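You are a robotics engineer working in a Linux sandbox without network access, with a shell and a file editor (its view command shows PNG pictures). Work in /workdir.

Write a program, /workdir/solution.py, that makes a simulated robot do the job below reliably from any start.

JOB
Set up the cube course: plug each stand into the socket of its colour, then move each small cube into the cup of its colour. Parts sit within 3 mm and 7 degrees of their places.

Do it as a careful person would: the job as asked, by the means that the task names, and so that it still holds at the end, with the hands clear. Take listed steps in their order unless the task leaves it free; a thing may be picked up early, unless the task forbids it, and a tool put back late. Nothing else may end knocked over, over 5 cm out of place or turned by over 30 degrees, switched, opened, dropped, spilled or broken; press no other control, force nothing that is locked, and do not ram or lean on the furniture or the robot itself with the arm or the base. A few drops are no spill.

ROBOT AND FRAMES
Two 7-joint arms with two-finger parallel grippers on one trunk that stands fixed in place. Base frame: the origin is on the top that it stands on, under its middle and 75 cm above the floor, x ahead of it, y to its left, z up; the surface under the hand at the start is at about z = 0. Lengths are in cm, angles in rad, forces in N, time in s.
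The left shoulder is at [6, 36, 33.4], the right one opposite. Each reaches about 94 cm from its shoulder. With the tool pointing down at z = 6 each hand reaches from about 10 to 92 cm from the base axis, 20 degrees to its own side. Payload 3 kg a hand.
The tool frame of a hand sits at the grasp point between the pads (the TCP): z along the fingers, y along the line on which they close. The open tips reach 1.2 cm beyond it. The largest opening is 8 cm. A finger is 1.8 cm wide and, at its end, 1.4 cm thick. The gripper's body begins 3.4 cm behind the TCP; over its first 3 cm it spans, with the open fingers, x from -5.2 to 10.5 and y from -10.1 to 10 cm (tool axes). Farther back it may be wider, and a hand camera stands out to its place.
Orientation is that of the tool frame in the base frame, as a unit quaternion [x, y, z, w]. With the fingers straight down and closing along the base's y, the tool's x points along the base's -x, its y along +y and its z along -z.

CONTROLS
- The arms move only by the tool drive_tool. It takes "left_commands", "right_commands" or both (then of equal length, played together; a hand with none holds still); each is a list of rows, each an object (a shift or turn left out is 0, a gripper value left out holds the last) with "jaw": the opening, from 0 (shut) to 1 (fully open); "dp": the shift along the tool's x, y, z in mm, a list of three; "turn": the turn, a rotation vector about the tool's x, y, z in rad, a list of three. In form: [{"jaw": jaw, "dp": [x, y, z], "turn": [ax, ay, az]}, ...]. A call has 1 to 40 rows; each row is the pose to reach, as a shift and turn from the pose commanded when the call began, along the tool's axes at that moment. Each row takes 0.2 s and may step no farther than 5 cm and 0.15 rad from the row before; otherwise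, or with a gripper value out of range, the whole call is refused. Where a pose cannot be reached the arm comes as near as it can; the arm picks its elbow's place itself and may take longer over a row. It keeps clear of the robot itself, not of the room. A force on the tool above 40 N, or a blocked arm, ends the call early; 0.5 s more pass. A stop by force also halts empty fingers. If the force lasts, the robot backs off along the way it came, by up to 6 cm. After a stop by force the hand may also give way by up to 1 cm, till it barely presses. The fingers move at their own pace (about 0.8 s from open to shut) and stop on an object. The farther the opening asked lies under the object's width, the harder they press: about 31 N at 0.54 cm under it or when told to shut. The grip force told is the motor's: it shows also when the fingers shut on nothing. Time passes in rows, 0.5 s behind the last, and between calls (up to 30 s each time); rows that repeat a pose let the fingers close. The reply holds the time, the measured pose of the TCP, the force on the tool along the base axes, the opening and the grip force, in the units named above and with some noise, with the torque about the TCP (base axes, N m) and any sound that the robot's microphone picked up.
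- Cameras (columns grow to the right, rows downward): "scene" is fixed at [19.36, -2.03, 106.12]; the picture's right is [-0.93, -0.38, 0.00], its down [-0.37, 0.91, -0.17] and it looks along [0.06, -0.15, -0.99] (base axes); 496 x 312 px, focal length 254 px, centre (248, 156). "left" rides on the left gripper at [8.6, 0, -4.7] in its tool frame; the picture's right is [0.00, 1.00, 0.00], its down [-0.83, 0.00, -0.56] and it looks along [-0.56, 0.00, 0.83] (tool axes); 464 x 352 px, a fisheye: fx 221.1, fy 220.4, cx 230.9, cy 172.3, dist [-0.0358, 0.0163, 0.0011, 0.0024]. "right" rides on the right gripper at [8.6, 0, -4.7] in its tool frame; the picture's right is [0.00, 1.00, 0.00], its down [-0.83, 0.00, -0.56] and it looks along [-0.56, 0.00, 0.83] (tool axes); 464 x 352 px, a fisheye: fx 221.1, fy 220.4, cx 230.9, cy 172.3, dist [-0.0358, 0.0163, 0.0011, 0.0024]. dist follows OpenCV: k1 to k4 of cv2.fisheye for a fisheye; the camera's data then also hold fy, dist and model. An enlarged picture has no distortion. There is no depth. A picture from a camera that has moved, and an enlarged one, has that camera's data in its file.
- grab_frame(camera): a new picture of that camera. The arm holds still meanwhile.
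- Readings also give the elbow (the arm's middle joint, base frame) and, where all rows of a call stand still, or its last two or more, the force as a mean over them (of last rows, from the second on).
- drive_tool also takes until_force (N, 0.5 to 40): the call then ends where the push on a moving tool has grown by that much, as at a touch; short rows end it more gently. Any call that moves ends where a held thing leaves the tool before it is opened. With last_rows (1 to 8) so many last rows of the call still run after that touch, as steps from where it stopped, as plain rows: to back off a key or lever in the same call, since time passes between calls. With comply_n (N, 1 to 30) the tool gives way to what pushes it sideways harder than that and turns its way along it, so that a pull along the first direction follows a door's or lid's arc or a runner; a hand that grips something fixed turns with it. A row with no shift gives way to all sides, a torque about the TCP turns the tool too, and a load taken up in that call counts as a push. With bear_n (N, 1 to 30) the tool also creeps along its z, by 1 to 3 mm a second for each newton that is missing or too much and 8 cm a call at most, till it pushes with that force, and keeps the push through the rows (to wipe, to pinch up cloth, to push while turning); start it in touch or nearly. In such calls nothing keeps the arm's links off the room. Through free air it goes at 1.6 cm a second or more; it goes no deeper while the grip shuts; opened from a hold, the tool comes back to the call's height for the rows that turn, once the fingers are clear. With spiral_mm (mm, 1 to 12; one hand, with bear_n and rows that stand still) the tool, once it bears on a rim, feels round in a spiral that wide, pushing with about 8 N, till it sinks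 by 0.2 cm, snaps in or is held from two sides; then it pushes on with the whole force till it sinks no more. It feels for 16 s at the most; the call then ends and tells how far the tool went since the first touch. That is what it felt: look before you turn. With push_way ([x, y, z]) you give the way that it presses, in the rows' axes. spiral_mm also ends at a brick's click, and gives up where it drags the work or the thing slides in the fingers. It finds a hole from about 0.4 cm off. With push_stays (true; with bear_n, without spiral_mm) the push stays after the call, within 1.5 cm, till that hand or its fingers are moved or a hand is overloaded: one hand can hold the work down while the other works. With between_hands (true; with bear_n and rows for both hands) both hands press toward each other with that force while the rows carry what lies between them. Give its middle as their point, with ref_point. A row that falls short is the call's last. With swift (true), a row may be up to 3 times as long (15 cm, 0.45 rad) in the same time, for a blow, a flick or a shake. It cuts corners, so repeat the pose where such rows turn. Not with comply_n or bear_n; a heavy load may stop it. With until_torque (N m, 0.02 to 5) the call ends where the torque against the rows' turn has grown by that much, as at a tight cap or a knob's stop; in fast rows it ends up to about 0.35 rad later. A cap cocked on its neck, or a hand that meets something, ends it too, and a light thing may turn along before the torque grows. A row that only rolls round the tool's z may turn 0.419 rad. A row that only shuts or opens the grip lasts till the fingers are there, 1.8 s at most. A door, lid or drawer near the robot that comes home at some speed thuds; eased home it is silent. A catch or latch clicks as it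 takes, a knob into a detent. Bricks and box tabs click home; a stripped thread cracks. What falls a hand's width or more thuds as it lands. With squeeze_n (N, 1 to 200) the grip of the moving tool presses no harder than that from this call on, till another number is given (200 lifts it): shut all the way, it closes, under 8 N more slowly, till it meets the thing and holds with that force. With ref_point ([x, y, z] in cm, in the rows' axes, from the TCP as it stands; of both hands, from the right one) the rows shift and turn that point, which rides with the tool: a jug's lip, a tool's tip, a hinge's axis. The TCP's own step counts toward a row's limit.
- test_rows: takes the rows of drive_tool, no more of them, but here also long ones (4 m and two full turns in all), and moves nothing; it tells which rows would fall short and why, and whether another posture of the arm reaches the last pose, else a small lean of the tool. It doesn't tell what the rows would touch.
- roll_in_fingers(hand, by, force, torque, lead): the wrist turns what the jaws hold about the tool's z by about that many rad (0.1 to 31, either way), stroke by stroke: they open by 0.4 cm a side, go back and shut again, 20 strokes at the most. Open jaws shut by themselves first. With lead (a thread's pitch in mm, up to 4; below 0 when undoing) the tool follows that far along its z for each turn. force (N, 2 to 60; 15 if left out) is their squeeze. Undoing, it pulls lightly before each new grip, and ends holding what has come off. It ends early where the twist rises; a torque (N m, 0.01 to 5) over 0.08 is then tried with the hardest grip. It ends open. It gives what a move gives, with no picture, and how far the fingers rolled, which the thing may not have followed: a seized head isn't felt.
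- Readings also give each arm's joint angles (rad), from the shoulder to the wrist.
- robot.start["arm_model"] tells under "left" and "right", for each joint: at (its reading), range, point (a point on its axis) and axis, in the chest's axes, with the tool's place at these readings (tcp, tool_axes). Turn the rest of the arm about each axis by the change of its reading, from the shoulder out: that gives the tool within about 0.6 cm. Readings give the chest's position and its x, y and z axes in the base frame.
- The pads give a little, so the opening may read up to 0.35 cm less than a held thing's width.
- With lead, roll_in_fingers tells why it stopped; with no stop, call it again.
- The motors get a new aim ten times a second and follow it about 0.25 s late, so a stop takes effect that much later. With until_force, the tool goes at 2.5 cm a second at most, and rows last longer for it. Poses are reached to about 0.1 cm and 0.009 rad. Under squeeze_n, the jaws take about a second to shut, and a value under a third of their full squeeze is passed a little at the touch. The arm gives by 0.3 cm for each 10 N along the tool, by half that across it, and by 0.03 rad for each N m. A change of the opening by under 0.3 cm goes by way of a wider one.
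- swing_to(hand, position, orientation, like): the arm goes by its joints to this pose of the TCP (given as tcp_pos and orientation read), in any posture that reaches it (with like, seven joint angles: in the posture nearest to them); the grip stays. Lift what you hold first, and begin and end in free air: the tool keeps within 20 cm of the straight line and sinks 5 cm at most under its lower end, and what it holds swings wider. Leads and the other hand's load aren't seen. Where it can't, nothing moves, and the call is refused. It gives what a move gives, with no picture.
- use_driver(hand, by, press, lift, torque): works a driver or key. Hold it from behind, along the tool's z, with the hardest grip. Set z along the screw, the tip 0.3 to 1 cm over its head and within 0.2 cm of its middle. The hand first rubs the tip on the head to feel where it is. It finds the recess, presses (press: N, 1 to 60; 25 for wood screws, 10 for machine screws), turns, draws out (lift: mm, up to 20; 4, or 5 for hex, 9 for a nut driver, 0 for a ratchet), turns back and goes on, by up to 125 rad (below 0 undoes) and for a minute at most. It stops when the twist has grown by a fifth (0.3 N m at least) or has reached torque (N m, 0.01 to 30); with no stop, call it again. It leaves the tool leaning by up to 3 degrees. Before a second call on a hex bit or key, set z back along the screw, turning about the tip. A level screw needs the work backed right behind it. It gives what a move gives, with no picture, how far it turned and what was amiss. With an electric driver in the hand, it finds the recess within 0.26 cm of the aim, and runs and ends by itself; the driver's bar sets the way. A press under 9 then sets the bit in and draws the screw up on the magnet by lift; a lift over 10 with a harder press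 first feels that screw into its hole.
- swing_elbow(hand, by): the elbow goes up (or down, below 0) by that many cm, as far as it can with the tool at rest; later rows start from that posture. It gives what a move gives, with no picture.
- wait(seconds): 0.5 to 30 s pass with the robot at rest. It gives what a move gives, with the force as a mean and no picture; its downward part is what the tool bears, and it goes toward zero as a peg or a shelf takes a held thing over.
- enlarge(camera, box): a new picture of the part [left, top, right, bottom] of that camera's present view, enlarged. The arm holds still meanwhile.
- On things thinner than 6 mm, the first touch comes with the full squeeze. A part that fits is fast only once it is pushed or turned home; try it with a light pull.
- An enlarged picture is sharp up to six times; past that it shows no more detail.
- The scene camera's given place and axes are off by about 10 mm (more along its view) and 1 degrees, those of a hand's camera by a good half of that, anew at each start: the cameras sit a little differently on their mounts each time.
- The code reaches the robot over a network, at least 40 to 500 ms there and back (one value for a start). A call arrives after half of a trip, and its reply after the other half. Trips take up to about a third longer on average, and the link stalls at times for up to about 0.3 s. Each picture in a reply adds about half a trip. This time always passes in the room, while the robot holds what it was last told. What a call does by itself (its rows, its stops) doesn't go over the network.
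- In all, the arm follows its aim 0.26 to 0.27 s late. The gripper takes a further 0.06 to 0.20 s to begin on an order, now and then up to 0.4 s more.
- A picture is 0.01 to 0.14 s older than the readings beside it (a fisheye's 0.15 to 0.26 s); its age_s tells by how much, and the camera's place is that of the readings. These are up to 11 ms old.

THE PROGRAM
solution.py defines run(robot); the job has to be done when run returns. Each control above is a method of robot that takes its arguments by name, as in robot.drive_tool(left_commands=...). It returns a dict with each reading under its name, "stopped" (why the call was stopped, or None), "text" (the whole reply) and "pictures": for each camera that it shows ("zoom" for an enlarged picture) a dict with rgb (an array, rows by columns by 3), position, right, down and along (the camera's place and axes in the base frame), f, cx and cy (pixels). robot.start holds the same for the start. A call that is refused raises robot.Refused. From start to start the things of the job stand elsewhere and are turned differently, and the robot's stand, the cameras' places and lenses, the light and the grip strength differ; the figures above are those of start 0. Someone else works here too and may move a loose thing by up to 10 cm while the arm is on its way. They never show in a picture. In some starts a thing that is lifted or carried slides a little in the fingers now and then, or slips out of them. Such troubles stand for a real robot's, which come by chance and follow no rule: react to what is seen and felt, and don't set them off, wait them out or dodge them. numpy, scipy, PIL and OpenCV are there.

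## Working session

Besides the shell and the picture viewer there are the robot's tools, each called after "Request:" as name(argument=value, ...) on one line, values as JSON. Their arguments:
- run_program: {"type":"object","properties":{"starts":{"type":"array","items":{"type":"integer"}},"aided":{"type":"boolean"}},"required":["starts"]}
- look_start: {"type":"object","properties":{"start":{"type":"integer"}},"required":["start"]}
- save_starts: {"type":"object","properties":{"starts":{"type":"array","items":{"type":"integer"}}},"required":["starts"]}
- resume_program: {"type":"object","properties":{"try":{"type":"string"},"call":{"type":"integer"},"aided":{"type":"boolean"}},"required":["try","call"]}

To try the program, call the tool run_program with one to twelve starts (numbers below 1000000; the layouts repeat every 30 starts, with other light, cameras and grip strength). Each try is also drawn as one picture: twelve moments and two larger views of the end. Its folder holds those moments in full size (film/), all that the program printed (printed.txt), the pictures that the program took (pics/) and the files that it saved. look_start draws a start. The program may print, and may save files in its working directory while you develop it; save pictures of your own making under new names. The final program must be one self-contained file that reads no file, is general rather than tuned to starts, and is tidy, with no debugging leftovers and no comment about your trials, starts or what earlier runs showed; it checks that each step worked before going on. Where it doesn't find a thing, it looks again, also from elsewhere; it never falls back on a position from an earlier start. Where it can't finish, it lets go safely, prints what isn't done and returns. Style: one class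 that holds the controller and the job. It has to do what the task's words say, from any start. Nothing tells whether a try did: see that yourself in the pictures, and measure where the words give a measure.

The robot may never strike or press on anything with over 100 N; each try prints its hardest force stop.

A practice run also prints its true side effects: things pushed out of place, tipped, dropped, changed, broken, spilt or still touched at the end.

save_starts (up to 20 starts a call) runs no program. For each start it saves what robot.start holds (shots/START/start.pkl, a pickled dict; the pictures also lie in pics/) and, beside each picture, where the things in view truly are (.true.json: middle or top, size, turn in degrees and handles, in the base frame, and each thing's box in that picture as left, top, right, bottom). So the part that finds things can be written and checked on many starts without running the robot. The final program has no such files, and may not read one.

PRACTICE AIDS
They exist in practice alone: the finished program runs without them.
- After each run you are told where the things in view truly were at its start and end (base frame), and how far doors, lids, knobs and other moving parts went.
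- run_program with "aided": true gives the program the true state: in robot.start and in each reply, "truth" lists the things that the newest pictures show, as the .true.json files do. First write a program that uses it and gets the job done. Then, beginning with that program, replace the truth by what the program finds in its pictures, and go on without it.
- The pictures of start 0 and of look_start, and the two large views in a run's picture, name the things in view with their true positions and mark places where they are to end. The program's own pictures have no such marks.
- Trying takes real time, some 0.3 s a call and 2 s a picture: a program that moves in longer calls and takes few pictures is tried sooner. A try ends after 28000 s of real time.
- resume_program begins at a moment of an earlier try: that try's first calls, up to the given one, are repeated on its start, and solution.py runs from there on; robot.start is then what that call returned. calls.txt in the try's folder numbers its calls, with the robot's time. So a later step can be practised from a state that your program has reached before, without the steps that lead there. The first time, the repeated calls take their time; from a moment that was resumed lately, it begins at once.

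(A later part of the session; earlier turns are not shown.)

```bash
cd /workdir && cat p1_geo.py
```

```text
"""Sets up the cube course: the stands go into their sockets, then the cubes into their cups.

Things are found by fitting their known shapes to the colour outlines in the hand cameras'
pictures; each camera is first calibrated on the course plate. One arm works at a time while the
other is parked. Lengths are in cm, poses are 4 x 4 matrices in the base frame.
"""
import heapq
import itertools
from types import SimpleNamespace as Record

import cv2
import numpy as np
from scipy.ndimage import gaussian_filter1d
from scipy.spatial.transform import Rotation

# ---------------------------------------------------------------------------------- the parts

COLOURS = ("red", "green", "yellow", "blue", "white")
STANDS = [(colour, "stand") for colour in ("blue", "yellow", "green", "red")]
CUBES = [(colour, "cube") for colour in ("white", "red", "green", "yellow", "blue")]
PLATE = ("course", "plate")

CUBE, CUP, CUP_HEIGHT, CUP_DEPTH = 4.0, 4.7, 1.4, 1.0
PLATE_SIZE, PLATE_TOP, SOCKET_TOP, WHITE_CUP_TOP = (15.0, 22.0), 1.2, 2.6, 2.4
HOLDER_TOP, SOCKET_PLAY, SOCKET_WALL, CHAMFER, BEVEL = 1.5, 0.04, 0.34, 0.14, 0.04
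PLACES = {"blue": (0.0, 0.0), "red": (-4.4, 7.6), "green": (4.4, 7.6),
          "yellow": (4.4, -7.6), "white": (-4.4, -7.6)}
PEGS = {"red": [(-0.8, -1.4), (0.8, -1.4), (0.8, 1.4), (-0.8, 1.4)],
        "green": [(-1.0, -1.5), (1.0, -0.8), (1.0, 0.8), (-1.0, 1.5)],
        "yellow": [(0.0, -1.8), (1.2, 0.0), (0.0, 1.8), (-1.2, 0.0)],
        "blue": [(-1.1, -1.1), (1.1, -1.1), (1.1, 1.1), (-1.1, 1.1)]}
STAND_HEIGHT = {"red": 4.8, "green": 6.0, "yellow": 7.2, "blue": 8.4}
PEG_PERIOD = {"red": 180, "green": 360, "yellow": 180, "blue": 90}

# ---------------------------------------------------------------------------------- the robot

DOWN = np.diag([-1.0, 1.0, -1.0])
MAX_OPENING, WIDE_PLAY, NARROW_PLAY, PAD_MIDDLE, HOVER = 8.0, 1.3, 0.5, 0.35, 6.0
ARMS = {
    "left": Record(shoulder=np.array([6.0, 36.0, 33.4]), side=1,
                   ready=[0.85, -0.05, 0.0, 2.2, 0.0, 0.9, -0.5],
                   parked=[0.2, -0.5, 0.0, 2.45, 0.0, 1.2, -0.5]),
    "right": Record(shoulder=np.array([6.0, -36.0, 33.4]), side=-1,
                    ready=[-0.1, -0.3, 0.0, 2.45, 0.0, 1.0, -0.7],
                    parked=[0.4, -0.3, -1.35, 2.05, -0.3, 1.1, -0.8]),
}
HAND_BODY = [((-2.1, -10.2, -6.0), (2.1, 10.2, -3.4)),
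             ((-3.1, -10.2, -10.6), (3.1, 10.2, -6.0)),
             ((-5.2, -1.6, -8.0), (-2.0, 1.6, -4.1)),
             ((7.0, -1.5, -8.0), (10.7, 1.5, -4.3)),
             ((2.0, -0.8, -10.0), (7.0, 0.8, -6.0)),
             ((-6.0, -6.0, -26.0), (6.0, 6.0, -10.6))]
CLUTTER_TOP = 2.5
WORK_AREA = np.array([[8.0, -72.0], [78.0, 36.0]])

# A solid has eight corners: a ring of four below and the same ring above.
FACES = np.array([(3, 2, 1, 0), (4, 5, 6, 7), (0, 1, 5, 4), (1, 2, 6, 5), (2, 3, 7, 6), (3, 0, 4, 7)])
EDGES = [(a, b, [f for f, face in enumerate(FACES) if a in face and b in face])
         for a, b in itertools.combinations(range(8), 2)
         if sum(a in face and b in face for face in FACES) == 2]


# ---------------------------------------------------------------------------------- geometry

def frame(position=(0, 0, 0), rotation=np.eye(3)):
    pose = np.eye(4)
    pose[:3, :3], pose[:3, 3] = rotation, position
    return pose


def turn(axis, degrees):
    return Rotation.from_euler(axis, degrees, degrees=True).as_matrix()


def spin(degrees):
    return frame(rotation=turn("z", degrees))


def rotvec(rotation):
    return Rotation.from_matrix(rotation[:3, :3]).as_rotvec()


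def from_rotvec(vector):
    return Rotation.from_rotvec(vector).as_matrix()


def apply(pose, points):
    return points @ pose[:3, :3].T + pose[:3, 3]


def raised(pose, height):
    return frame((0, 0, height)) @ pose


def unit(vectors):
    return vectors / (np.linalg.norm(vectors, axis=-1, keepdims=True) + 1e-12)


def wrap(degrees):
    return (degrees + 180) % 360 - 180


def ramp(values, zero, one):
    return np.clip((values - zero) / (one - zero), 0, 1)


def gap(a, b):
    """Distance and angle (degrees) between two poses."""
    return (np.linalg.norm(a[:3, 3] - b[:3, 3]),
            np.degrees(np.linalg.norm(rotvec(a[:3, :3].T @ b[:3, :3]))))


def is_near(a, b, distance, angle):
    return bool(np.less(gap(a, b), (distance, angle)).all())


def yaw_of(rotation):
    """The part of a rotation that is about the vertical, in degrees."""
    return np.degrees(np.arctan2(rotation[1, 0] - rotation[0, 1], rotation[0, 0] + rotation[1, 1]))


def tilt_of(pose):
    return np.degrees(np.arccos(np.clip(pose[2, 2], -1, 1)))


def lean_of(tool):
    return 180 - tilt_of(tool)


def levelled(pose, noise=2.5):
    """Drops a tilt so small that it is only noise."""
    return frame(pose[:3, 3], turn("z", yaw_of(pose))) if tilt_of(pose) < noise else pose


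def square(side):
    return np.array([(-1, -1), (1, -1), (1, 1), (-1, 1)]) * np.asarray(side) / 2


def grown(outline, margin):
    sides = np.roll(outline, -1, 0) - outline
    normals = unit(np.c_[sides[:, 1], -sides[:, 0]])
    before = np.roll(normals, 1, 0)
    return outline + margin * (normals + before) / (1 + (normals * before).sum(1))[:, None]


def prism(outline, bottom, top):
    return np.r_[np.c_[outline, np.ones(4) * bottom], np.c_[outline, np.ones(4) * top]]


def block(low, high):
    low, high = np.asarray(low), np.asarray(high)
    return prism(square(high[:2] - low[:2]) + (low[:2] + high[:2]) / 2, low[2], high[2])


def face_planes(solids):
    """Outward normals and offsets of the six faces of each solid."""
    quads = solids[:, FACES]
    normals = unit(np.cross(quads[:, :, 2] - quads[:, :, 0], quads[:, :, 3] - quads[:, :, 1]))
    return normals, (normals * quads.mean(2)).sum(-1)


def ray_depths(solids, origin, rays):
    """For each ray and solid, the multiple of the ray at which it enters (inf if it misses)."""
    normals, offsets = face_planes(solids)
    slope = np.einsum("sfk,rk->rsf", normals, rays)
    reach = (offsets - normals @ origin) / np.where(abs(slope) < 1e-9, 1e-9, slope)
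    enter = np.where(slope < 0, reach, -np.inf).max(2)
    leave = np.where(slope >= 0, reach, np.inf).min(2)
    return np.where((enter < leave) & (leave > 0), enter, np.inf)


def surface_points(solid, step):
    points = []
    for a, b, c, d in solid[FACES]:
        u = np.linspace(0, 1, int(np.linalg.norm(b - a) / step) + 2)[:, None, None]
        v = np.linspace(0, 1, int(np.linalg.norm(d - a) / step) + 2)[None, :, None]
        points.append(((a + u * (b - a)) * (1 - v) + (d + u * (c - d)) * v).reshape(-1, 3))
    return np.concatenate(points)


def make_shape(parts, uncoloured=()):
    """Prepares (colour, solid) parts for outline fitting and for clearance checks."""
    solids = np.array([solid for _, solid in parts])
    points, tangents, owners, faces = [], [], [], []
    for (index, solid), (a, b, adjacent) in itertools.product(enumerate(solids), EDGES):
        side = solid[b] - solid[a]
        length = np.linalg.norm(side)
        for along in np.linspace(0.2, length - 0.2, int(length / 0.25)) if length > 0.8 else ():
            points.append(solid[a] + side * along / length)
            tangents.append(side / length)
            owners.append(index)
            faces.append(adjacent)
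    skins = [surface_points(solid, 1.2) for solid in solids]
    return Record(solids=solids, colours=np.array([COLOURS.index(c) for c, _ in parts]),
                  points=np.array(points), tangents=np.array(tangents),
                  owners=np.array(owners), faces=np.array(faces),
                  core=np.concatenate([0.75 * s + 0.25 * s.mean(0) for s in skins]),
                  cloud=np.concatenate([surface_points(s, 0.7) for s in [*solids, *uncoloured]]))


def plate_shape():
    """Origin: under the middle of the plate."""
    parts = [("white", prism(square(CUP) + PLACES["white"], PLATE_TOP + BEVEL, WHITE_CUP_TOP - 2 * BEVEL))]
    for colour, peg in PEGS.items():
        hole = grown(np.array(peg), SOCKET_PLAY) + PLACES[colour]
        rim = grown(hole, SOCKET_WALL)
        tops = np.repeat([SOCKET_TOP - BEVEL, SOCKET_TOP - BEVEL - CHAMFER], 2)
        for i in range(4):
            wall = [rim[i - 1], rim[i], hole[i], hole[i - 1]]
            parts.append((colour, prism(wall, PLATE_TOP + BEVEL, tops)))
    return make_shape(parts, [prism(square(PLATE_SIZE), PLATE_TOP - 0.1, PLATE_TOP)])


def stand_shape(colour):
    """Origin: the middle of the cup's rim, with the peg along -z."""
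    return make_shape([(colour, prism(square(CUP + BEVEL / 2), BEVEL - CUP_HEIGHT, -BEVEL)),
                       (colour, prism(PEGS[colour], BEVEL - STAND_HEIGHT[colour], BEVEL - CUP_HEIGHT))])


def cube_shape(colour):
    """Origin: the middle of the top face."""
    return make_shape([(colour, prism(square(CUBE - BEVEL / 2), BEVEL / 4 - CUBE, -BEVEL / 4))])


SHAPES = {PLATE: plate_shape(), **{name: stand_shape(name[0]) for name in STANDS},
          **{name: cube_shape(name[0]) for name in CUBES}}


def width_of(name):
    return CUBE if name in CUBES else CUP


def height_of(name):
    return CUBE if name in CUBES else STAND_HEIGHT[name[0]]


def middle_of(name, pose):
    return apply(pose, np.array([0, 0, -height_of(name) / 2]))


def base_of(name):
    """The thing that has the socket or the cup for this one."""
    stand = (name[0], "stand")
    return stand if name in CUBES and stand in STANDS else PLATE


def period_of(name):
    """The turn (degrees) about its axis after which a thing looks the same."""
    return 90 if name in CUBES else PEG_PERIOD[name[0]]


def foot_of(name, pose):
    return apply(pose, SHAPES[name].solids)[..., 2].min()


def is_socketed(name, pose):
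    """Whether the end of a peg may be hidden in a socket of the holder."""
    return name in STANDS and tilt_of(pose) < 10 and foot_of(name, pose) > 0.1


def on_bench(name, rotation):
    """The pose with this rotation in which the thing rests at z = 0."""
    return frame((0, 0, -foot_of(name, frame(rotation=rotation))), rotation)


def resting_poses(name):
    """The ways in which a thing can rest, each as a list over its turns about the vertical."""
    ways = [(np.eye(3), 90, 10)]
    if name in STANDS:
        ways.append((turn("y", 180), 90, 15))
        for side in range(0, min(period_of(name), 180), 90):
            peg = np.array(PEGS[name[0]]) @ turn("z", side)[0, :2]
            slope = np.arctan2(CUP / 2 - peg.max(), height_of(name) - CUP_HEIGHT)
            ways.append((turn("y", 90 - np.degrees(slope)) @ turn("z", side), 360, 15))
    return [[on_bench(name, turn("z", yaw) @ rotation) for yaw in range(0, span, step)]
            for rotation, span, step in ways]


RESTS = {name: resting_poses(name) for name in STANDS + CUBES}


def finger_boxes(opening):
    """(low, high) corners of boxes round both fingers, in the tool frame."""
    steps = [(0.9, 0.0, 1.4, -0.6, 1.2), (1.0, 0.1, 2.0, -1.6, -0.6), (1.1, 0.5, 2.65, -3.4, -1.6)]
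    boxes = []
    for half, inner, outer, back, front in steps:
        boxes.append(((-half, opening / 2 + inner, back), (half, opening / 2 + outer, front)))
        boxes.append(((-half, -opening / 2 - outer, back), (half, -opening / 2 - inner, front)))
    return boxes


def load_boxes(name, grip):
    """Boxes round the parts of a held thing, in the tool frame."""
    return [(solid.min(0), solid.max(0)) for solid in apply(grip, SHAPES[name].solids)]


def squared_up(grip):
    """A grip after the shutting fingers have centred the thing and turned its sides to the pads."""
    axis = abs(grip[1, :3]).argmax()
    side = grip[:3, axis] * np.sign(grip[1, axis])
    return frame(grip[:3, 3] * (1, 0, 1), from_rotvec(np.cross(side, (0, 1, 0))) @ grip[:3, :3])


def box_distance(boxes, pose, points):
    """The least distance from boxes that ride on a pose to a cloud of points."""
    local = (points - pose[:3, 3]) @ pose[:3, :3]
    low, high = np.array(boxes).transpose(1, 0, 2)
    local = local[((local > low.min(0) - 3) & (local < high.max(0) + 3)).all(1), None]
    outside = np.maximum(np.maximum(low - local, local - high), 0)
    return np.sqrt((outside ** 2).sum(2).min(initial=9.0))


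def lowest(boxes, pose):
    return (np.array(boxes) * pose[2, :3]).min(1).sum(1).min() + pose[2, 3]


def column(centre, radius, top):
    angle, z = np.meshgrid(np.radians(np.arange(0, 360, 8)), np.arange(0.0, top, 1.5))
    return np.c_[centre[0] + radius * np.cos(angle.ravel()),
                 centre[1] + radius * np.sin(angle.ravel()), z.ravel()]


ROBOT_FEET = np.concatenate([column((0, 0), 6.0, 30)] + [column(arm.shoulder, radius, top)
                            for arm in ARMS.values() for radius, top in ((10.0, 13), (7.0, 30))])


def clearance(tool, opening, cloud):
    """How near the hand comes to the bench, the robot or a cloud of points on its way down to a pose."""
    fingers = finger_boxes(opening)
    room = min(lowest(fingers, tool) - 0.3, lowest(HAND_BODY, tool) - CLUTTER_TOP)
    cloud = np.concatenate([cloud, ROBOT_FEET])
    cloud = cloud[np.linalg.norm(cloud[:, :2] - tool[:2, 3], axis=1) < 30]
    for height in np.linspace(0, HOVER, 4):
        if room > 0:
            room = min(room, box_distance(HAND_BODY + fingers, raised(tool, height), cloud))
    return room


def crowding(room):
    """A cost for little clearance."""
    return 2 * ramp(room, 1.2, 0.25) ** 2 if room > 0.25 else np.inf


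def wrist_of(hand, tool):
    """Roughly where the middle of the wrist lies for a pose of the tool."""
    axis = tool[:3, 2]
    flange = tool[:3, 3] - 20.7 * axis
    inward = ARMS[hand].shoulder - flange
    return flange + 8.8 * unit(inward - axis * (inward @ axis))


def heading_of(hand, tool):
    """The tool's yaw (degrees), unwrapped so as to lie within the travel of the last joint,
    and how far that is from the middle of this travel."""
    x, y, _ = tool[:3, 3] - ARMS[hand].shoulder
    middle = np.degrees(np.arctan2(y, x)) - 45 * ARMS[hand].side
    twist = wrap(yaw_of(tool[:3, :3] @ DOWN) - middle)
    return middle + twist, twist


def strain(hand, tool):
    """A rough cost of a pose for an arm: infinite where it can't be reached."""
    stretch = np.linalg.norm(wrist_of(hand, tool) - ARMS[hand].shoulder)
    twist = abs(heading_of(hand, tool)[1])
    if not 21.5 < stretch < 71.0 or twist > 155:
        return np.inf
    return (twist / 110) ** 2 + max(stretch - 68, 25 - stretch, 0) / 3 + (lean_of(tool) / 15) ** 1.5


def between(hand, start, end, shares):
    """Poses on the way from start to end: round the shoulder, turning the way the wrist can follow."""
    shoulder, ends = ARMS[hand].shoulder, []
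    for pose in (start, end):
        x, y, z = pose[:3, 3] - shoulder
        yaw = heading_of(hand, pose)[0]
        ends.append(np.r_[np.hypot(x, y), np.arctan2(y, x), z, yaw, rotvec(turn("z", -yaw) @ pose[:3, :3] @ DOWN)])
    if gap(start, end)[1] < 25:
        ends[1][3] = ends[0][3] + wrap(ends[1][3] - ends[0][3])
    return [frame(shoulder + (radius * np.cos(azimuth), radius * np.sin(azimuth), z),
                  turn("z", yaw) @ from_rotvec(lean) @ DOWN)
            for radius, azimuth, z, yaw, *lean in ends[0] + np.outer(shares, ends[1] - ends[0])]


def eased(hand, start, end):
    """Poses from start to end, one for each row, that begin and end gently."""
    rough = between(hand, start, end, np.linspace(0, 1, 9))
    length, angle = 8 * np.max([gap(a, b) for a, b in zip(rough, rough[1:])], axis=0)
    count = int(np.pi / 2 * max(length / 4.0, angle / 6.5)) + 1
    return between(hand, start, end, (1 - np.cos(np.linspace(0, np.pi, count + 1)[1:])) / 2)


def grips(name, pose):
    """(cost, grip) for the ways to take a thing by two opposite sides; a grip is its pose in the tool frame."""
    depths = {0.9: 0.0, 0.0: 1.2} if name in CUBES else {0.7: 0.0}
    shifts = (0, -0.7, 0.7, -1.35, 1.35) + (-2.0, 2.0) * (name in CUBES)
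    for azimuth in range(0, 360, 90):
        if abs((pose @ spin(azimuth))[2, 1]) > 0.4:
            continue
        leans = (0, -10, 10, -20, 20, -30, 30) if tilt_of(pose) < 20 else range(-90, 91, 5)
        for lean, shift, depth in itertools.product(leans, shifts, depths):
            tool = spin(azimuth) @ frame((shift, 0, -depth), turn("y", lean) @ DOWN) @ frame((0, 0, -PAD_MIDDLE))
            if lean_of(pose @ tool) < 52:
                yield depths[depth] + shift ** 2, np.linalg.inv(tool)


def cheapest(options, extra_cost):
    """The feasible options in the order of their whole cost; extra_cost is only worked out when needed."""
    heap = [(option.cost, False, index) for index, option in enumerate(options) if option.cost < np.inf]
    heapq.heapify(heap)
    while heap and heap[0][0] < np.inf:
        cost, whole, index = heapq.heappop(heap)
        if whole:
            yield options[index]
        else:
            heapq.heappush(heap, (cost + extra_cost(options[index]), True, index))


def tool_at(model, angles, chest):
    """The tool's pose at these joint angles."""
    pose = frame(chest)
    for axis, point, change in zip(model["axis"], model["point"], np.subtract(angles, model["at"])):
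        pose = pose @ frame(point, from_rotvec(unit(np.array(axis)) * change)) @ frame(np.negative(point))
    return pose @ frame(model["tcp"], np.transpose(model["tool_axes"]))
```

```bash
cd /workdir && cat p2_vis.py
```

```text
# ---------------------------------------------------------------------------------- vision

DARK, BARE = 5, 6

# How far (cm) from a predicted outline its edge is sought, pass by pass.
FAR, NEAR = (1.0, 0.6, 0.3, 0.15, 0.1), (0.3, 0.15, 0.1)

# How far a pose may be off before it is fitted: three shifts (cm) and three turns (rad).
LOOSE = (2.0, 2.0, 0.6, 0.15, 0.15, 0.3)
RESTING = (2.0, 2.0, 0.4, 0.01, 0.01, 0.3)
KNOWN = (0.3, 0.3, 0.15, 0.02, 0.02, 0.05)
FIXED = (0.1, 0.1, 0.02, 0.001, 0.001, 0.01)
SIDEWAYS = (0.5, 0.5, 0.03, 0.003, 0.003, 0.03)
LEVEL = (2.0, 2.0, 0.1, 0.002, 0.002, 0.2)
PINCHED = (0.5, 0.1, 0.5, 0.01, 0.15, 0.02)


def colour_maps(rgb):
    """How well each pixel matches each of COLOURS, a dark plate and a bare bench or mat (0 to 1)."""
    hue, saturation, value = cv2.split(cv2.cvtColor(rgb / 255, cv2.COLOR_RGB2HSV))
    value = value / max(np.percentile(value, 85), 0.05)

    def near(centre, full, none):
        return ramp(abs(wrap(hue - centre)), none, full)

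    # Bright light bleaches a colour and shifts its hue; these two measures stay about the same.
    yellowness, blueness = hue + 60 * saturation, hue - 55 * np.minimum(saturation, 0.87)
    wood = ramp(abs(yellowness - 62), 15, 9) * near(42, 21, 26) * ramp(saturation, 0.14, 0.22)
    bluish = near(198, 21, 28) * np.maximum(ramp(saturation, 0.38, 0.5), ramp(saturation * value, 0.2, 0.3))
    on_mat = (bluish > 0.9) & (blueness < 157)
    mat = np.clip(np.median(blueness[on_mat]) if on_mat.mean() > 0.05 else 0, 147.5, 154)
    lit = ramp(value, 0.08, 0.16)
    return np.dstack([near(2, 9, 16) * ramp(saturation, 0.33, 0.45) * lit,
                      near(128, 27, 45) * ramp(saturation, 0.25, 0.37) * lit,
                      near(54, 14, 19) * ramp(yellowness, 72, 80) * ramp(saturation, 0.25, 0.35) * lit,
                      bluish * ramp(blueness - mat, 2.5, 6.5) * lit,
                      ramp(saturation, 0.32, 0.2) * ramp(value, 0.45, 0.58) * (1 - wood),
                      ramp(saturation, 0.45, 0.33) * ramp(value, 0.66, 0.54),
                      np.maximum(wood, bluish)]).astype(np.float32)


def make_view(picture, nominal, mount):
    """An enlarged (pinhole) picture, with the camera's nominal pose corrected by its mount's error."""
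    rgb = cv2.GaussianBlur(picture["rgb"].astype(np.float32), (0, 0), 0.7)
    return Record(rgb=rgb, maps=colour_maps(rgb), size=np.array(rgb.shape[1::-1]), f=picture["f"],
                  centre=np.array([picture["cx"], picture["cy"]]),
                  nominal=nominal, pose=nominal @ mount, own=np.zeros((0, 8, 3)), things={})


def camera_pose(picture):
    axes = np.array([picture["right"], picture["down"], picture["along"]]).T
    return frame(picture["position"], Rotation.from_matrix(axes).as_matrix())


def project(view, points):
    local = (points - view.pose[:3, 3]) @ view.pose[:3, :3]
    return view.centre + view.f * local[..., :2] / np.maximum(local[..., 2:], 0.5)


def rays_through(view, pixels):
    return np.c_[(pixels - view.centre) / view.f, np.ones(len(pixels))] @ view.pose[:3, :3].T


def at_height(view, pixel, z):
    ray = rays_through(view, np.array([pixel]))[0]
    return view.pose[:3, 3] + ray * (z - view.pose[2, 3]) / min(ray[2], -0.05)


def depth_of(view, points):
    return np.maximum((points - view.pose[:3, 3]) @ view.pose[:3, 2], 0.5)


def in_frame(view, pixels):
    return ((pixels > 4) & (pixels < view.size - 5)).all(-1)


def sample(image, pixels):
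    pixels = pixels.astype(np.float32)
    return cv2.remap(image, pixels[..., 0], pixels[..., 1], cv2.INTER_LINEAR, borderMode=cv2.BORDER_REPLICATE)


def others_in(view, name):
    """The solids of the hand and of all other known things, with their colours (-1: none)."""
    solids, colours = [view.own], [np.full(len(view.own), -1)]
    for other, pose in view.things.items():
        if other != name:
            solids.append(apply(pose, SHAPES[other].solids))
            colours.append(SHAPES[other].colours)
    return np.concatenate(solids), np.concatenate(colours)


def outline(view, name, pose):
    """The points of a thing's outline that should show as colour edges, and their share of all."""
    shape, eye = SHAPES[name], view.pose[:3, 3]
    solids = apply(pose, shape.solids)
    normals, offsets = face_planes(solids)
    facing = (normals @ eye > offsets)[shape.owners[:, None], shape.faces]
    index = np.flatnonzero(facing[:, 0] != facing[:, 1])
    points, owners = apply(pose, shape.points[index]), shape.owners[index]
    pixels, depths = project(view, points), depth_of(view, points)
    along = project(view, points + 0.05 * shape.tangents[index] @ pose[:3, :3].T) - pixels
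    outward = unit(np.c_[along[:, 1], -along[:, 0]])
    outward *= np.sign((outward * (pixels - project(view, solids.mean(1))[owners])).sum(1))[:, None]
    rays = rays_through(view, pixels + 2 * outward)
    outer = np.isinf(ray_depths(solids, eye, rays)).all(1)
    if is_socketed(name, pose):
        outer &= points[:, 2] > HOLDER_TOP
    keep = outer & in_frame(view, pixels)
    others, colours = others_in(view, name)
    if len(others):
        hits = ray_depths(others, eye, rays[keep])
        same = colours == shape.colours[owners[keep], None]
        keep[keep] = ~((hits < depths[keep, None]) | (same & np.isfinite(hits))).any(1)
    return Record(points=shape.points[index[keep]], colours=shape.colours[owners[keep]],
                  pixels=pixels[keep], outward=outward[keep], scale=view.f / depths[keep],
                  share=keep.sum() / max(outer.sum(), 1))


def find_edges(view, line, reach):
    """For each outline point, the offset (px) of the best colour edge within reach (cm),
    and how surely the thing's colour ends there (0 to 1)."""
    radius = np.ceil(np.clip(reach * np.median(line.scale), 2.5, 40))
    steps = np.arange(-radius - 3, radius + 3.1, 0.5)
    pixels = line.pixels[:, None] + steps[:, None] * line.outward[:, None]
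    match = np.zeros(pixels.shape[:2])
    for colour in np.unique(line.colours):
        match[line.colours == colour] = sample(view.maps[..., colour], pixels[line.colours == colour])
    profiles = sample(view.rgb, pixels)
    change = 2 * gaussian_filter1d(profiles, 1.2, axis=1, order=1)
    # A change along the thing's own colour is mostly shading, unless the thing is white.
    tint = unit((profiles * match[..., None]).sum(1, keepdims=True))
    shading = (change * tint).sum(2, keepdims=True) * (line.colours != COLOURS.index("white"))[:, None, None]
    slope = np.linalg.norm(change - 0.75 * shading * tint, axis=2)
    peaks = slope[:, 6:-6] >= np.maximum(slope[:, 5:-7], slope[:, 7:-5])
    response = (slope[:, 6:-6] * (0.4 + 0.6 * peaks) * match[:, :-12]
                * (1 - 0.75 * match[:, 12:]) * (1 - 0.6 * match[:, 9:-3]))
    best = (response / (1 + 0.5 * (steps[6:-6] / radius) ** 2)).argmax(1)
    rows = np.arange(len(best))
    before, peak, after = (slope[rows, best + 6 + k] for k in (-1, 0, 1))
    fine = np.clip((before - after) / np.minimum(before - 2 * peak + after, -1e-6) / 4, -0.5, 0.5)
    sure = (response[rows, best] > 1.2) * (1 - 0.7 * ramp(match[rows, best + 12], 0.5, 1.0))
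    return steps[best + 6] + fine, sure


def fit(name, pose, views, spread, reaches=NEAR, axes=np.eye(3), calibrate=False):
    """Refines a pose on the outlines in the views. spread: how far it may be off (3 shifts, 3 turns,
    along the given axes). With calibrate, the common mount error of the views is refined too."""
    anchor, pose = pose, pose.copy()
    mount = np.linalg.inv(views[0].nominal) @ views[0].pose
    mount_spread = [1, 1, 1, 0.02, 0.02, 0.02] if calibrate else [1e-6] * 6
    prior = np.diag(1 / np.r_[spread, mount_spread])
    prior[:6, :6] = prior[:6, :6] @ np.kron(np.eye(2), axes.T)
    for reach in reaches:
        found = []
        for view in views:
            line = outline(view, name, pose)
            if len(line.points) > 5:
                offsets, sure = find_edges(view, line, reach)
                edge = line.pixels + offsets[:, None] * line.outward
                found.append((view, line, edge, sure * np.sqrt(25 / max(sure.sum(), 25))))
        for _ in range(4):
            drift = np.r_[pose[:3, 3] - anchor[:3, 3], rotvec(pose[:3, :3] @ anchor[:3, :3].T),
                          mount[:3, 3] * calibrate, rotvec(mount) * calibrate]
            rows, errors = [prior], [prior @ drift]
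            for view, line, edge, weight in found:
                points, camera = apply(pose, line.points), view.pose[:3, :3]
                pixels = project(view, points)
                error = ((pixels - edge) * line.outward).sum(1) / line.scale
                pull = np.c_[line.outward, -(line.outward * (pixels - view.centre)).sum(1) / view.f] @ camera.T
                noise = 0.012 + 0.6 / line.scale
                weight = weight / noise / np.sqrt(1 + (error / np.maximum(reach / 3, noise)) ** 2)
                rows.append(weight[:, None] * np.c_[pull, np.cross(points - pose[:3, 3], pull), -pull @ camera,
                                                    -np.cross(points - view.pose[:3, 3], pull) @ camera])
                errors.append(weight * error)
            rows = np.concatenate(rows)
            step = -np.linalg.solve(rows.T @ rows, rows.T @ np.concatenate(errors))
            pose = frame(pose[:3, 3] + step[:3], from_rotvec(step[3:6]) @ pose[:3, :3])
            if calibrate:
                mount = mount @ frame(step[6:9], from_rotvec(step[9:]))
                for view in views:
                    view.pose = view.nominal @ mount
    return pose


def agreement(view, name, pose, tolerance=0.05):
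    """How well a picture bears out a pose (0 to 1), and the share of the outline that it can show."""
    line = outline(view, name, pose)
    if len(line.points) < 8:
        return 0.0, 0.0
    offsets, sure = find_edges(view, line, 2 * tolerance + 0.1)
    score = np.mean(sure * np.exp(-(offsets / (0.8 + tolerance * line.scale)) ** 2 / 2))
    if name != PLATE:
        core = apply(pose, SHAPES[name].core)
        pixels, eye = project(view, core), view.pose[:3, 3]
        shown = in_frame(view, pixels)
        others = others_in(view, name)[0]
        if len(others):
            shown &= ray_depths(others, eye, core - eye).min(1) > 1
        if shown.any():
            score *= ramp(sample(view.maps[..., SHAPES[name].colours[0]], pixels[None, shown]).mean(), 0.4, 0.85)
    return score, line.share


def paint(size, corners):
    """A mask of the convex hulls of sets of pixels."""
    mask = np.zeros(tuple(size[::-1]), np.uint8)
    for pixels in np.clip(corners, -4000, 4000):
        cv2.fillConvexPoly(mask, cv2.convexHull(np.round(pixels * 16).astype(np.int32)), 1, shift=4)
    return mask


def ballot(view, name):
    """Each pixel's vote for (1) or against (-1) showing the thing; 0 where something else may hide it."""
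    colour = SHAPES[name].colours[0]
    match = view.maps[..., colour]
    others, colours = others_in(view, name)
    explained = cv2.dilate(paint(view.size, project(view, others[np.isin(colours, (colour, -1))])), np.ones((5, 5)))
    covered = paint(view.size, project(view, others))
    return np.where((explained > 0) | ((covered > 0) & (match < 0.5)), 0, 2 * match - 1).astype(np.float32)


def guesses(view, name):
    """Rough poses of a thing, from matching its silhouettes to the unexplained blobs of its colour."""
    votes = ballot(view, name)
    solid = cv2.morphologyEx((votes > 0).astype(np.uint8), cv2.MORPH_OPEN, np.ones((5, 5)))
    _, _, stats, middles = cv2.connectedComponentsWithStats(solid)
    found = []
    for (left, top, width, height, area), middle in zip(stats[1:], middles[1:]):
        spot = at_height(view, middle, height_of(name) / 2)
        scale = view.f / depth_of(view, spot)
        if not 6 < area / scale ** 2 < 300 or (spot[:2] < WORK_AREA[0]).any() or (spot[:2] > WORK_AREA[1]).any():
            continue
        shrink, corner = 4 / scale, np.array([left, top]) - 7 * scale
        size = np.int32((np.array([width, height]) + 14 * scale) * shrink)
        patch = cv2.warpAffine(votes, np.c_[np.eye(2) * shrink, -corner * shrink], tuple(size))
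        for way in RESTS[name]:
            ranked = []
            for rest in way:
                pose = frame(spot * (1, 1, 0)) @ rest
                pixels = project(view, apply(pose, SHAPES[name].solids)) * shrink
                origin = pixels.min((0, 1)) - 3
                inside = paint(np.int32(np.minimum(pixels.max((0, 1)) - origin + 4, size)), pixels - origin)
                ring = cv2.dilate(inside, np.ones((5, 5))) - inside
                tally = (cv2.matchTemplate(patch, inside.astype(np.float32), cv2.TM_CCORR)
                         - cv2.matchTemplate(np.maximum(patch, 0), ring.astype(np.float32), cv2.TM_CCORR))
                _, best, _, where = cv2.minMaxLoc(tally)
                pixel = project(view, pose[:3, 3]) + (where - origin) / shrink + corner
                ranked.append((best / max(inside.sum(), 1), frame(at_height(view, pixel, pose[2, 3]), pose[:3, :3])))
            found.append(max(ranked, key=lambda guess: guess[0]))
    found.sort(key=lambda guess: -guess[0])
    return [pose for score, pose in found[:4] if score > max(0.3, found[0][0] - 0.25)]


def peg_votes(view, name, pose):
    """For each quarter turn of a stand, the area (square cm) by which the picture favours it over the others."""
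    votes, areas = ballot(view, name), []
    for angle in range(0, period_of(name), 90):
        solids = apply(pose @ spin(angle), SHAPES[name].solids)
        if is_socketed(name, pose):
            solids[..., 2] = np.maximum(solids[..., 2], HOLDER_TOP)
        areas.append((votes * paint(view.size, project(view, solids))).sum())
    return (areas - np.mean(areas)) * (depth_of(view, pose[:3, 3]) / view.f) ** 2


def turn_peg(name, pose, views):
    """The pose with the quarter turn about the thing's axis that suits its peg best."""
    if period_of(name) == 90:
        return pose
    votes = sum(peg_votes(view, name, fit(name, pose, [view], SIDEWAYS, NEAR[:2])) for view in views)
    return pose @ spin(90 * votes.argmax()) if votes.max() > votes[0] + 0.05 else pose


def refine(name, pose, views, spread, reaches=FAR, axes=np.eye(3)):
    """Fits a pose, and again if the peg turns out to be turned otherwise."""
    pose = fit(name, pose, views, spread, reaches, axes)
    turned = turn_peg(name, pose, views)
    return pose if turned is pose else fit(name, turned, views, spread, NEAR, axes)


def settle(name, pose, views, spread, reaches=FAR):
    """Refines the pose of a thing at rest; only one that is already tilted may tilt further."""
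    if 8 < tilt_of(pose) < 170:
        return refine(name, pose, views, spread[:3] + LOOSE[3:], reaches)
    return refine(name, levelled(pose, 8), views, spread, reaches)


def evidence(name, pose, views):
    """How strongly the views speak for a pose (up to 0.4 each), less a margin for an unlikely one."""
    scores, shares = np.transpose([agreement(view, name, fit(name, pose, [view], SIDEWAYS)) for view in views])
    oddness = 0.1 * (8 < tilt_of(pose) < 50) + 0.15 * (tilt_of(pose) > 110) + ramp(foot_of(name, pose), -0.6, -1.5)
    return ramp(shares, 0.15, 0.6) @ np.maximum(scores - 0.6, -0.3) - oddness


def locate(name, views, hints=()):
    """The best (evidence, pose) for a thing in the views, beginning with the hinted poses."""
    best = (0.0, None)
    starts = itertools.chain(((views[-1], hint) for hint in hints),
                             ((view, guess) for view in views[::-1] for guess in guesses(view, name)))
    for view, start in starts:
        pose = settle(name, start, [view], RESTING)
        if agreement(view, name, pose)[0] < 0.75:
            pose = refine(name, pose, [view], LOOSE, FAR[1:])
        if agreement(view, name, pose)[0] > 0.6:
            pose = settle(name, pose, [seen for seen in views if outline(seen, name, pose).share > 0.3] or [view], RESTING)
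            best = max(best, (evidence(name, pose, views), pose), key=lambda found: found[0])
        if best[0] > min(0.65, 0.3 * len(views)):
            break
    return best


def top_view(view, middle, half, z, per_cm):
    """Pixel places of a level square grid (rows along y, columns along x), and its points."""
    steps = np.arange(-half, half, 1 / per_cm)
    points = np.dstack([*np.meshgrid(middle[0] + steps, middle[1] + steps), np.full((len(steps),) * 2, z)])
    return project(view, points), points


def guess_plate(view):
    """A rough pose of the course plate, from its dark top and the places of its colours."""
    per_cm, half = 2, 14
    pixels, points = top_view(view, at_height(view, view.size / 2, 0), 34, SOCKET_TOP - 0.6, per_cm)
    maps = [sample(view.maps[..., k], pixels) * in_frame(view, pixels) for k in range(DARK + 1)]
    size, best = np.array([2 * half * per_cm + 1] * 2), (-np.inf, None)
    for yaw in range(0, 360, 4):
        def stencil(corners):
            mask = paint(size, [(corners @ turn("z", yaw)[:2, :2].T + half) * per_cm]).astype(np.float32)
            return mask / mask.sum()

        stencils = [stencil(square(3.5) + PLACES[colour]) for colour in COLOURS]
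        stencils.append(4 * stencil(square(PLATE_SIZE)) - 2 * stencil(square(PLATE_SIZE) * 1.15))
        votes = sum(np.minimum(cv2.matchTemplate(np.float32(m), s, cv2.TM_CCORR), 0.7 if k < DARK else 9)
                    for k, (m, s) in enumerate(zip(maps, stencils)))
        _, score, _, (col, row) = cv2.minMaxLoc(votes)
        if score > best[0]:
            best = score, frame(points[row + half * per_cm, col + half * per_cm] * (1, 1, 0), turn("z", yaw))
    return best[1]


def bare_spots(view, middle):
    """Points on the bench with nothing round them, the roomiest first."""
    per_cm = 4
    pixels, points = top_view(view, middle, 24, 0.0, per_cm)
    rgb = cv2.GaussianBlur(sample(view.rgb, pixels), (0, 0), 0.8)
    change = cv2.morphologyEx(rgb, cv2.MORPH_GRADIENT, np.ones((3, 3))).sum(2) / (rgb.sum(2) + 30)
    taken = paint(view.size, project(view, others_in(view, None)[0])).astype(np.float32)
    bare = (sample(view.maps[..., BARE], pixels) > 0.5) & (change < 0.11) & in_frame(view, pixels)
    bare &= sample(taken, pixels) < 0.5
    room = cv2.distanceTransform(np.pad(bare, 1).astype(np.uint8), cv2.DIST_L2, 5)[1:-1, 1:-1] / per_cm
    spots = []
    while room.max() > 3.4 and len(spots) < 12:
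        spots.append(points[np.unravel_index(room.argmax(), room.shape)])
        room[np.linalg.norm(points - spots[-1], axis=2) < 4] = 0
    return spots
```

```bash
cd /workdir && sed -n 1,300p p3_job.py
```

```text
# ---------------------------------------------------------------------------------- the job

# Views of the bench: the hand, the point that it faces and the twist of its wrist.
SURVEY = [("right", (45, -22), -40), ("right", (55, -48), -40), ("left", (48, -15), 20), ("left", (30, 0), 60)]
FURTHER_VIEWS = [("left", (55, 10), 0), ("left", (20, -10), 0), ("right", (32, -55), 0), ("right", (66, -25), 0)]
HANDOVER = np.array([48.0, -12.0, 0.0])
# Views of the plate for a calibration: distance, twist and lean.
CALIBRATION = [(36, 0, 20), (19, 65, 15), (24, -65, -18), (21, -20, 10), (30, 40, -10)]
# Sideways offsets with which a thing is offered to its socket or cup, one after the other.
OFFSETS = [(0, 0), (0, 0), (0.08, 0.08), (-0.08, -0.08), (0.08, -0.08), (-0.08, 0.08), (0, 0)]
ATTEMPTS, SEARCHES = 9, 2


def label(name):
    return "the " + " ".join(name)


class CubeCourse:
    """The controller and the job. A step that doesn't work raises RuntimeError and is tried again."""

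    def __init__(self, robot):
        self.robot, self.readings = robot, dict(robot.start)
        self.hand, self.held, self.grip = None, None, None
        self.cameras = {hand: np.linalg.inv(self.tool(hand)) @ camera_pose(robot.start["pictures"][hand])
                        for hand in ARMS}
        self.mounts, self.things, self.last_seen = {}, {}, {}
        self.sightings = {name: [] for name in STANDS + CUBES}
        self.attempts = dict.fromkeys(STANDS + CUBES, 0)
        self.vain_searches = dict.fromkeys(STANDS + CUBES, 0)
        self.out_of_reach = {hand: [] for hand in ARMS}
        self.failed_grasps = []

    # ------------------------------------------------------------------ moving

    def tool(self, hand=None):
        hand = hand or self.hand
        rotation = Rotation.from_quat(self.readings[f"{hand}_orientation"]).as_matrix()
        return frame(self.readings[f"{hand}_tcp_pos"], rotation)

    def opening(self):
        return self.readings[f"{self.hand}_grip_width"]

    def commands(self, origin, poses, width=None):
        jaw = {} if width is None else {"jaw": min(width / MAX_OPENING, 1.0)}
        steps = [np.linalg.inv(origin) @ pose for pose in poses]
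        return {f"{self.hand}_commands":
                [dict(dp=(10 * step[:3, 3]).tolist(), turn=rotvec(step).tolist(), **jaw) for step in steps]}

    def drive(self, waypoints, width=None, **options):
        """Moves through the waypoints; returns whether the move ran to its end."""
        poses = [self.tool()]
        for waypoint in waypoints:
            poses += eased(self.hand, poses[-1], waypoint)
        poses.append(poses[-1])
        for first in range(0, len(poses) - 1, 40):
            rows = self.commands(poses[first], poses[first + 1:first + 41], width)
            self.readings.update(self.robot.drive_tool(**rows, **options))
            self.check_hold()
            if self.readings["stopped"]:
                return False
        return True

    def check_hold(self):
        if self.held and abs(self.opening() - width_of(self.held)) > 0.6:
            name, self.held = self.held, None
            self.things[name] = self.tool() @ self.grip
            self.forget(name)
            raise RuntimeError(f"{label(name)} is not between the fingers")

    def set_jaws(self, width):
        self.readings.update(self.robot.drive_tool(**self.commands(np.eye(4), [np.eye(4)], width)))

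    def rise(self, height):
        self.drive([raised(self.tool(), height)])

    def withdraw(self, angles):
        """Lifts the working hand clear of the bench and swings its arm to a posture."""
        if self.tool()[2, 3] < 23:
            self.rise(24 - self.tool()[2, 3])
        pose = tool_at(self.robot.start["arm_model"][self.hand], angles, self.readings["chest position"])
        orientation = Rotation.from_matrix(pose[:3, :3]).as_quat()
        self.readings.update(self.robot.swing_to(hand=self.hand, position=pose[:3, 3].tolist(),
                                                 orientation=orientation.tolist(), like=angles))
        if gap(self.tool(), pose)[0] > 3:
            raise RuntimeError(f"the {self.hand} arm was stopped on its way")

    def use(self, hand):
        """Makes an arm the working one, with its elbow up, and parks the other."""
        if self.hand != hand:
            self.hand = next(other for other in ARMS if other != hand)
            self.withdraw(ARMS[self.hand].parked)
            self.hand = hand
            self.withdraw(ARMS[hand].ready)
        elif abs(self.readings[f"{hand}_joint angles"][2]) > 0.9 and not self.held:
            self.withdraw(ARMS[hand].ready)

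    def cloud(self, without=None):
        """Points on the surfaces of the known things."""
        clouds = [apply(pose, SHAPES[name].cloud) for name, pose in self.things.items() if name != without]
        return np.concatenate([np.zeros((0, 3)), *clouds])

    def route(self, start, end, name=None, grip=None):
        """Waypoints up, across and down: over everything, or with a load as low as is safe."""
        boxes = HAND_BODY + finger_boxes(MAX_OPENING) + (load_boxes(name, grip) if name else [])
        cloud, floor = self.cloud(name), CLUTTER_TOP + 2
        if not name and np.linalg.norm((end - start)[:2, 3]) > 3:
            floor = max(STAND_HEIGHT.values()) + 2
        for height in np.arange(min(start[2, 3], end[2, 3]), 32, 1.5):
            first, last = (raised(pose, max(height - pose[2, 3], 0)) for pose in (start, end))
            if all(lowest(boxes, pose) > floor and box_distance(boxes, pose, cloud) > 1.3
                   for pose in eased(self.hand, first, last)):
                break
        return [first] * bool(height > start[2, 3]) + [last] * bool(height > end[2, 3]) + [end]

    def reaches(self, waypoints):
        """Whether the working arm can follow the waypoints."""
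        poses = [self.tool()]
        for waypoint in waypoints:
            distance, angle = gap(poses[-1], waypoint)
            count = 1 if distance < 12 and angle < 25 else 5
            poses += between(self.hand, poses[-1], waypoint, np.linspace(0, 1, count + 1)[1:])
        return "short" not in self.robot.test_rows(**self.commands(poses[0], poses[1:]))["text"]

    def travel(self, end, width=None):
        if not self.drive(self.route(self.tool(), end, self.held, self.grip), width):
            raise RuntimeError("the hand was stopped on its way")
        if not is_near(self.tool(), end, 1.0, 4):
            self.out_of_reach[self.hand].append(end)
            raise RuntimeError("the hand fell short of its aim")

    def align(self, aim, point, tolerance):
        """Corrects the pose until a point of the tool frame is over the place that aim gives it."""
        for _ in range(3):
            miss = apply(aim, point) - apply(self.tool(), point)
            if np.linalg.norm(miss[:2]) < tolerance and gap(self.tool(), aim)[1] < 0.6:
                return
            self.drive([aim], until_force=6)

    # ------------------------------------------------------------------ looking

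    def viewpoint(self, point, distance, yaw, lean):
        """The tool pose, well above the bench, at which the camera faces a point."""
        camera = self.cameras[self.hand]
        axes = turn("z", yaw) @ turn("y", lean) @ DOWN @ camera[:3, :3]
        sight, tool = axes @ unit(np.array([0, -0.15, 1])), frame(point, axes) @ np.linalg.inv(camera)
        bottom = lowest(HAND_BODY + finger_boxes(MAX_OPENING) + (load_boxes(self.held, self.grip) if self.held else []), tool)
        return frame(-sight * max(distance, (bottom - 14) / sight[2])) @ tool

    def go_to_best(self, options):
        """Travels to the cheapest of the (cost, tool pose) options that the arm reaches."""
        for _, tool in sorted(options, key=lambda option: option[0]):
            if strain(self.hand, tool) < np.inf and self.reaches(self.route(self.tool(), tool, self.held, self.grip)):
                self.travel(tool, None if self.held else MAX_OPENING)
                return True
        return False

    def face(self, point, distance, twist, lean):
        """Brings the camera to where it faces a point, with the wrist twisted and leant about that far."""
        yaw = twist + np.subtract(*heading_of(self.hand, frame(point, DOWN)))
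        return self.go_to_best([(abs(more_yaw) / 25 + abs(more_lean) / 11,
                                 self.viewpoint(point, distance, yaw + more_yaw, lean + more_lean))
                                for more_yaw in (0, -25, 25, -50, 50, -80, 80) for more_lean in (0, -12, 12, -25)])

    def look(self, point, radius):
        """An enlarged picture of what lies within radius of a point."""
        lens, tool = self.robot.start["pictures"][self.hand], self.tool()
        nominal, mount = tool @ self.cameras[self.hand], self.mounts.get(self.hand, np.eye(4))
        way = apply(np.linalg.inv(nominal @ mount), point)
        middle = (lens["cx"], lens["cy"]) + lens["f"] * np.arctan2(np.hypot(*way[:2]), way[2]) * unit(way[:2])
        half = lens["f"] * np.arctan2(radius, np.linalg.norm(way))
        box = np.r_[np.maximum(middle - half, 0), np.minimum(middle + half, lens["rgb"].shape[1::-1])]
        picture = self.robot.enlarge(camera=self.hand, box=box.astype(int).tolist())["pictures"]["zoom"]
        view = make_view(picture, nominal, mount)
        view.own = apply(tool, np.array([block(*box) for box in finger_boxes(self.opening()) + HAND_BODY[:1]]))
        if self.held:
            self.things[self.held] = tool @ self.grip
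        view.things = dict(self.things)
        return view

    def forget(self, name):
        self.last_seen[name], self.sightings[name] = self.things.pop(name), []

    def track(self, name, view, subject):
        """Checks a known thing against a picture. Its pose is renewed if it has moved or is the subject."""
        pose = self.things[name]
        sight = pose[:3, 3] - view.pose[:3, 3]
        slack = 0.2 + 0.012 * (sight @ sight) / max(-sight[2], 1)
        if outline(view, name, pose).share < (0.2 if subject else 0.5) or slack > 0.9:
            return
        seen = fit(name, pose, [view], KNOWN if subject else SIDEWAYS, FAR[1:])
        score = agreement(view, name, seen)[0]
        if score < (0.55 if subject else 0.3):
            self.forget(name)
            del view.things[name]
        elif subject or score > 0.7 and not is_near(seen, pose, slack, 7):
            views = self.sightings[name] = self.sightings[name][-3:] + [view]
            self.things[name] = view.things[name] = turn_peg(name, seen, views)

    def take_in(self, view, subject=None):
        known = [name for name in STANDS + CUBES if name in self.things and name != self.held]
        for name in sorted(known, key=lambda name: depth_of(view, self.things[name][:3, 3])):
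            self.track(name, view, name == subject)
        for name in STANDS + CUBES:
            if name not in self.things:
                self.sightings[name] = self.sightings[name][-3:] + [view]

    def identify(self):
        """Seeks each thing whose place isn't known in the pictures taken since it was lost."""
        for name in STANDS + CUBES:
            if name not in self.things and self.sightings[name]:
                hints = [self.last_seen[name]] if name in self.last_seen else []
                strength, pose = locate(name, self.sightings[name], hints)
                if strength > 0.27:
                    self.things[name] = pose
                    for view in itertools.chain(*self.sightings.values()):
                        view.things.setdefault(name, pose)

    def examine(self, point, distance=36, twist=0):
        """Takes in a wide view round a point, if the working hand can get one."""
        if self.face(point, distance, twist, 10):
            view = self.look(point, 0.68 * distance)
            self.take_in(view)
            return view
        return None

    def look_at(self, name):
        """Takes in a close view of a thing from where the hand is, and notes whether it sits in its place."""
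        view = self.look(middle_of(name, self.things[name]), 10)
        self.take_in(view, name)
        self.identify()
        home = self.home_near(name, 0.7, 7)
        if home is not None and is_near(fit(name, home, [view], SIDEWAYS), home, 0.3, 6):
            self.things[name] = home

    def study(self, name):
        """Looks at a thing from the side on which its lower part shows best."""
        pose, options = self.things[name], []
        peg = apply(pose, SHAPES[name].solids[-1])
        others = np.concatenate([apply(self.things[other], SHAPES[other].solids) for other in self.things if other != name])
        for yaw in yaw_of(pose) + np.arange(22.5, 360, 45):
            tool = self.viewpoint(peg.mean(0), 22, yaw, -29)
            eye = (tool @ self.cameras[self.hand])[:3, 3]
            hidden = (ray_depths(others, eye, np.maximum(peg, (-99, -99, 2)) - eye).min(1) < 1).mean()
            options.append((8 * hidden + strain(self.hand, tool), tool))
        if self.go_to_best(options):
            self.look_at(name)

    def find_plate(self):
        for point, twist in itertools.product(((32, -20, 0), (32, 0, 0), (48, -25, 0)), (0, -60)):
            if self.face(np.array(point), 38, twist, 15):
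                view = self.look(np.array(point), 28)
                pose = fit(PLATE, guess_plate(view), [view], (2, 2, 2, 0.03, 0.03, 0.2), FAR)
                score, share = agreement(view, PLATE, pose, 0.15)
                if score > 0.5 and share > 0.2:
                    self.things[PLATE] = frame(pose[:3, 3] * (1, 1, 0), turn("z", yaw_of(pose)))
                    return
        raise RuntimeError("the course plate was not found")

    def calibrate(self):
        """Finds how the working hand's camera sits on its mount, from several views of the plate."""
        if PLATE not in self.things:
            self.find_plate()
        middle, views = self.things[PLATE][:3, 3] + (0, 0, 2), []
        for distance, twist, lean in CALIBRATION:
            if self.face(middle, distance, twist, lean):
                views.append(self.look(middle, 14))
            if len(views) >= 3:
                for view in views:
                    view.pose = view.nominal
                pose = fit(PLATE, self.things[PLATE], views, LEVEL, (1.5, 1.2) + FAR, calibrate=True)
                if np.median([agreement(view, PLATE, pose)[0] for view in views]) > 0.65:
                    self.things[PLATE] = levelled(pose)
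                    self.mounts[self.hand] = np.linalg.inv(views[0].nominal) @ views[0].pose
                    return
        del self.things[PLATE]
        raise RuntimeError(f"the {self.hand} camera could not be calibrated")

    def survey(self):
        self.mounts.clear()
        for hand, (x, y), twist in SURVEY:
            self.use(hand)
            if hand not in self.mounts:
                self.calibrate()
            self.examine(np.array([x, y, 0]), 36, twist)
        self.identify()

    def search(self, name):
        """Looks for a thing, first round the place where it was, then all over the bench."""
        views = [(hand, point, 36, twist + more) for more in (0, 90) for hand, point, twist in FURTHER_VIEWS + SURVEY]
        views.sort(key=lambda view: view[0] != self.hand)
        if name in self.last_seen:
            views[:0] = [(self.hand, self.last_seen[name][:2, 3], 30, twist) for twist in (0, 80, -80)]
        for hand, (x, y), distance, twist in views:
            self.use(hand)
            self.examine(np.array([x, y, 0]), distance, twist)
            self.identify()
            if name in self.things:
                return
        self.vain_searches[name] += 1
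        raise RuntimeError(f"{label(name)} was not found")
```

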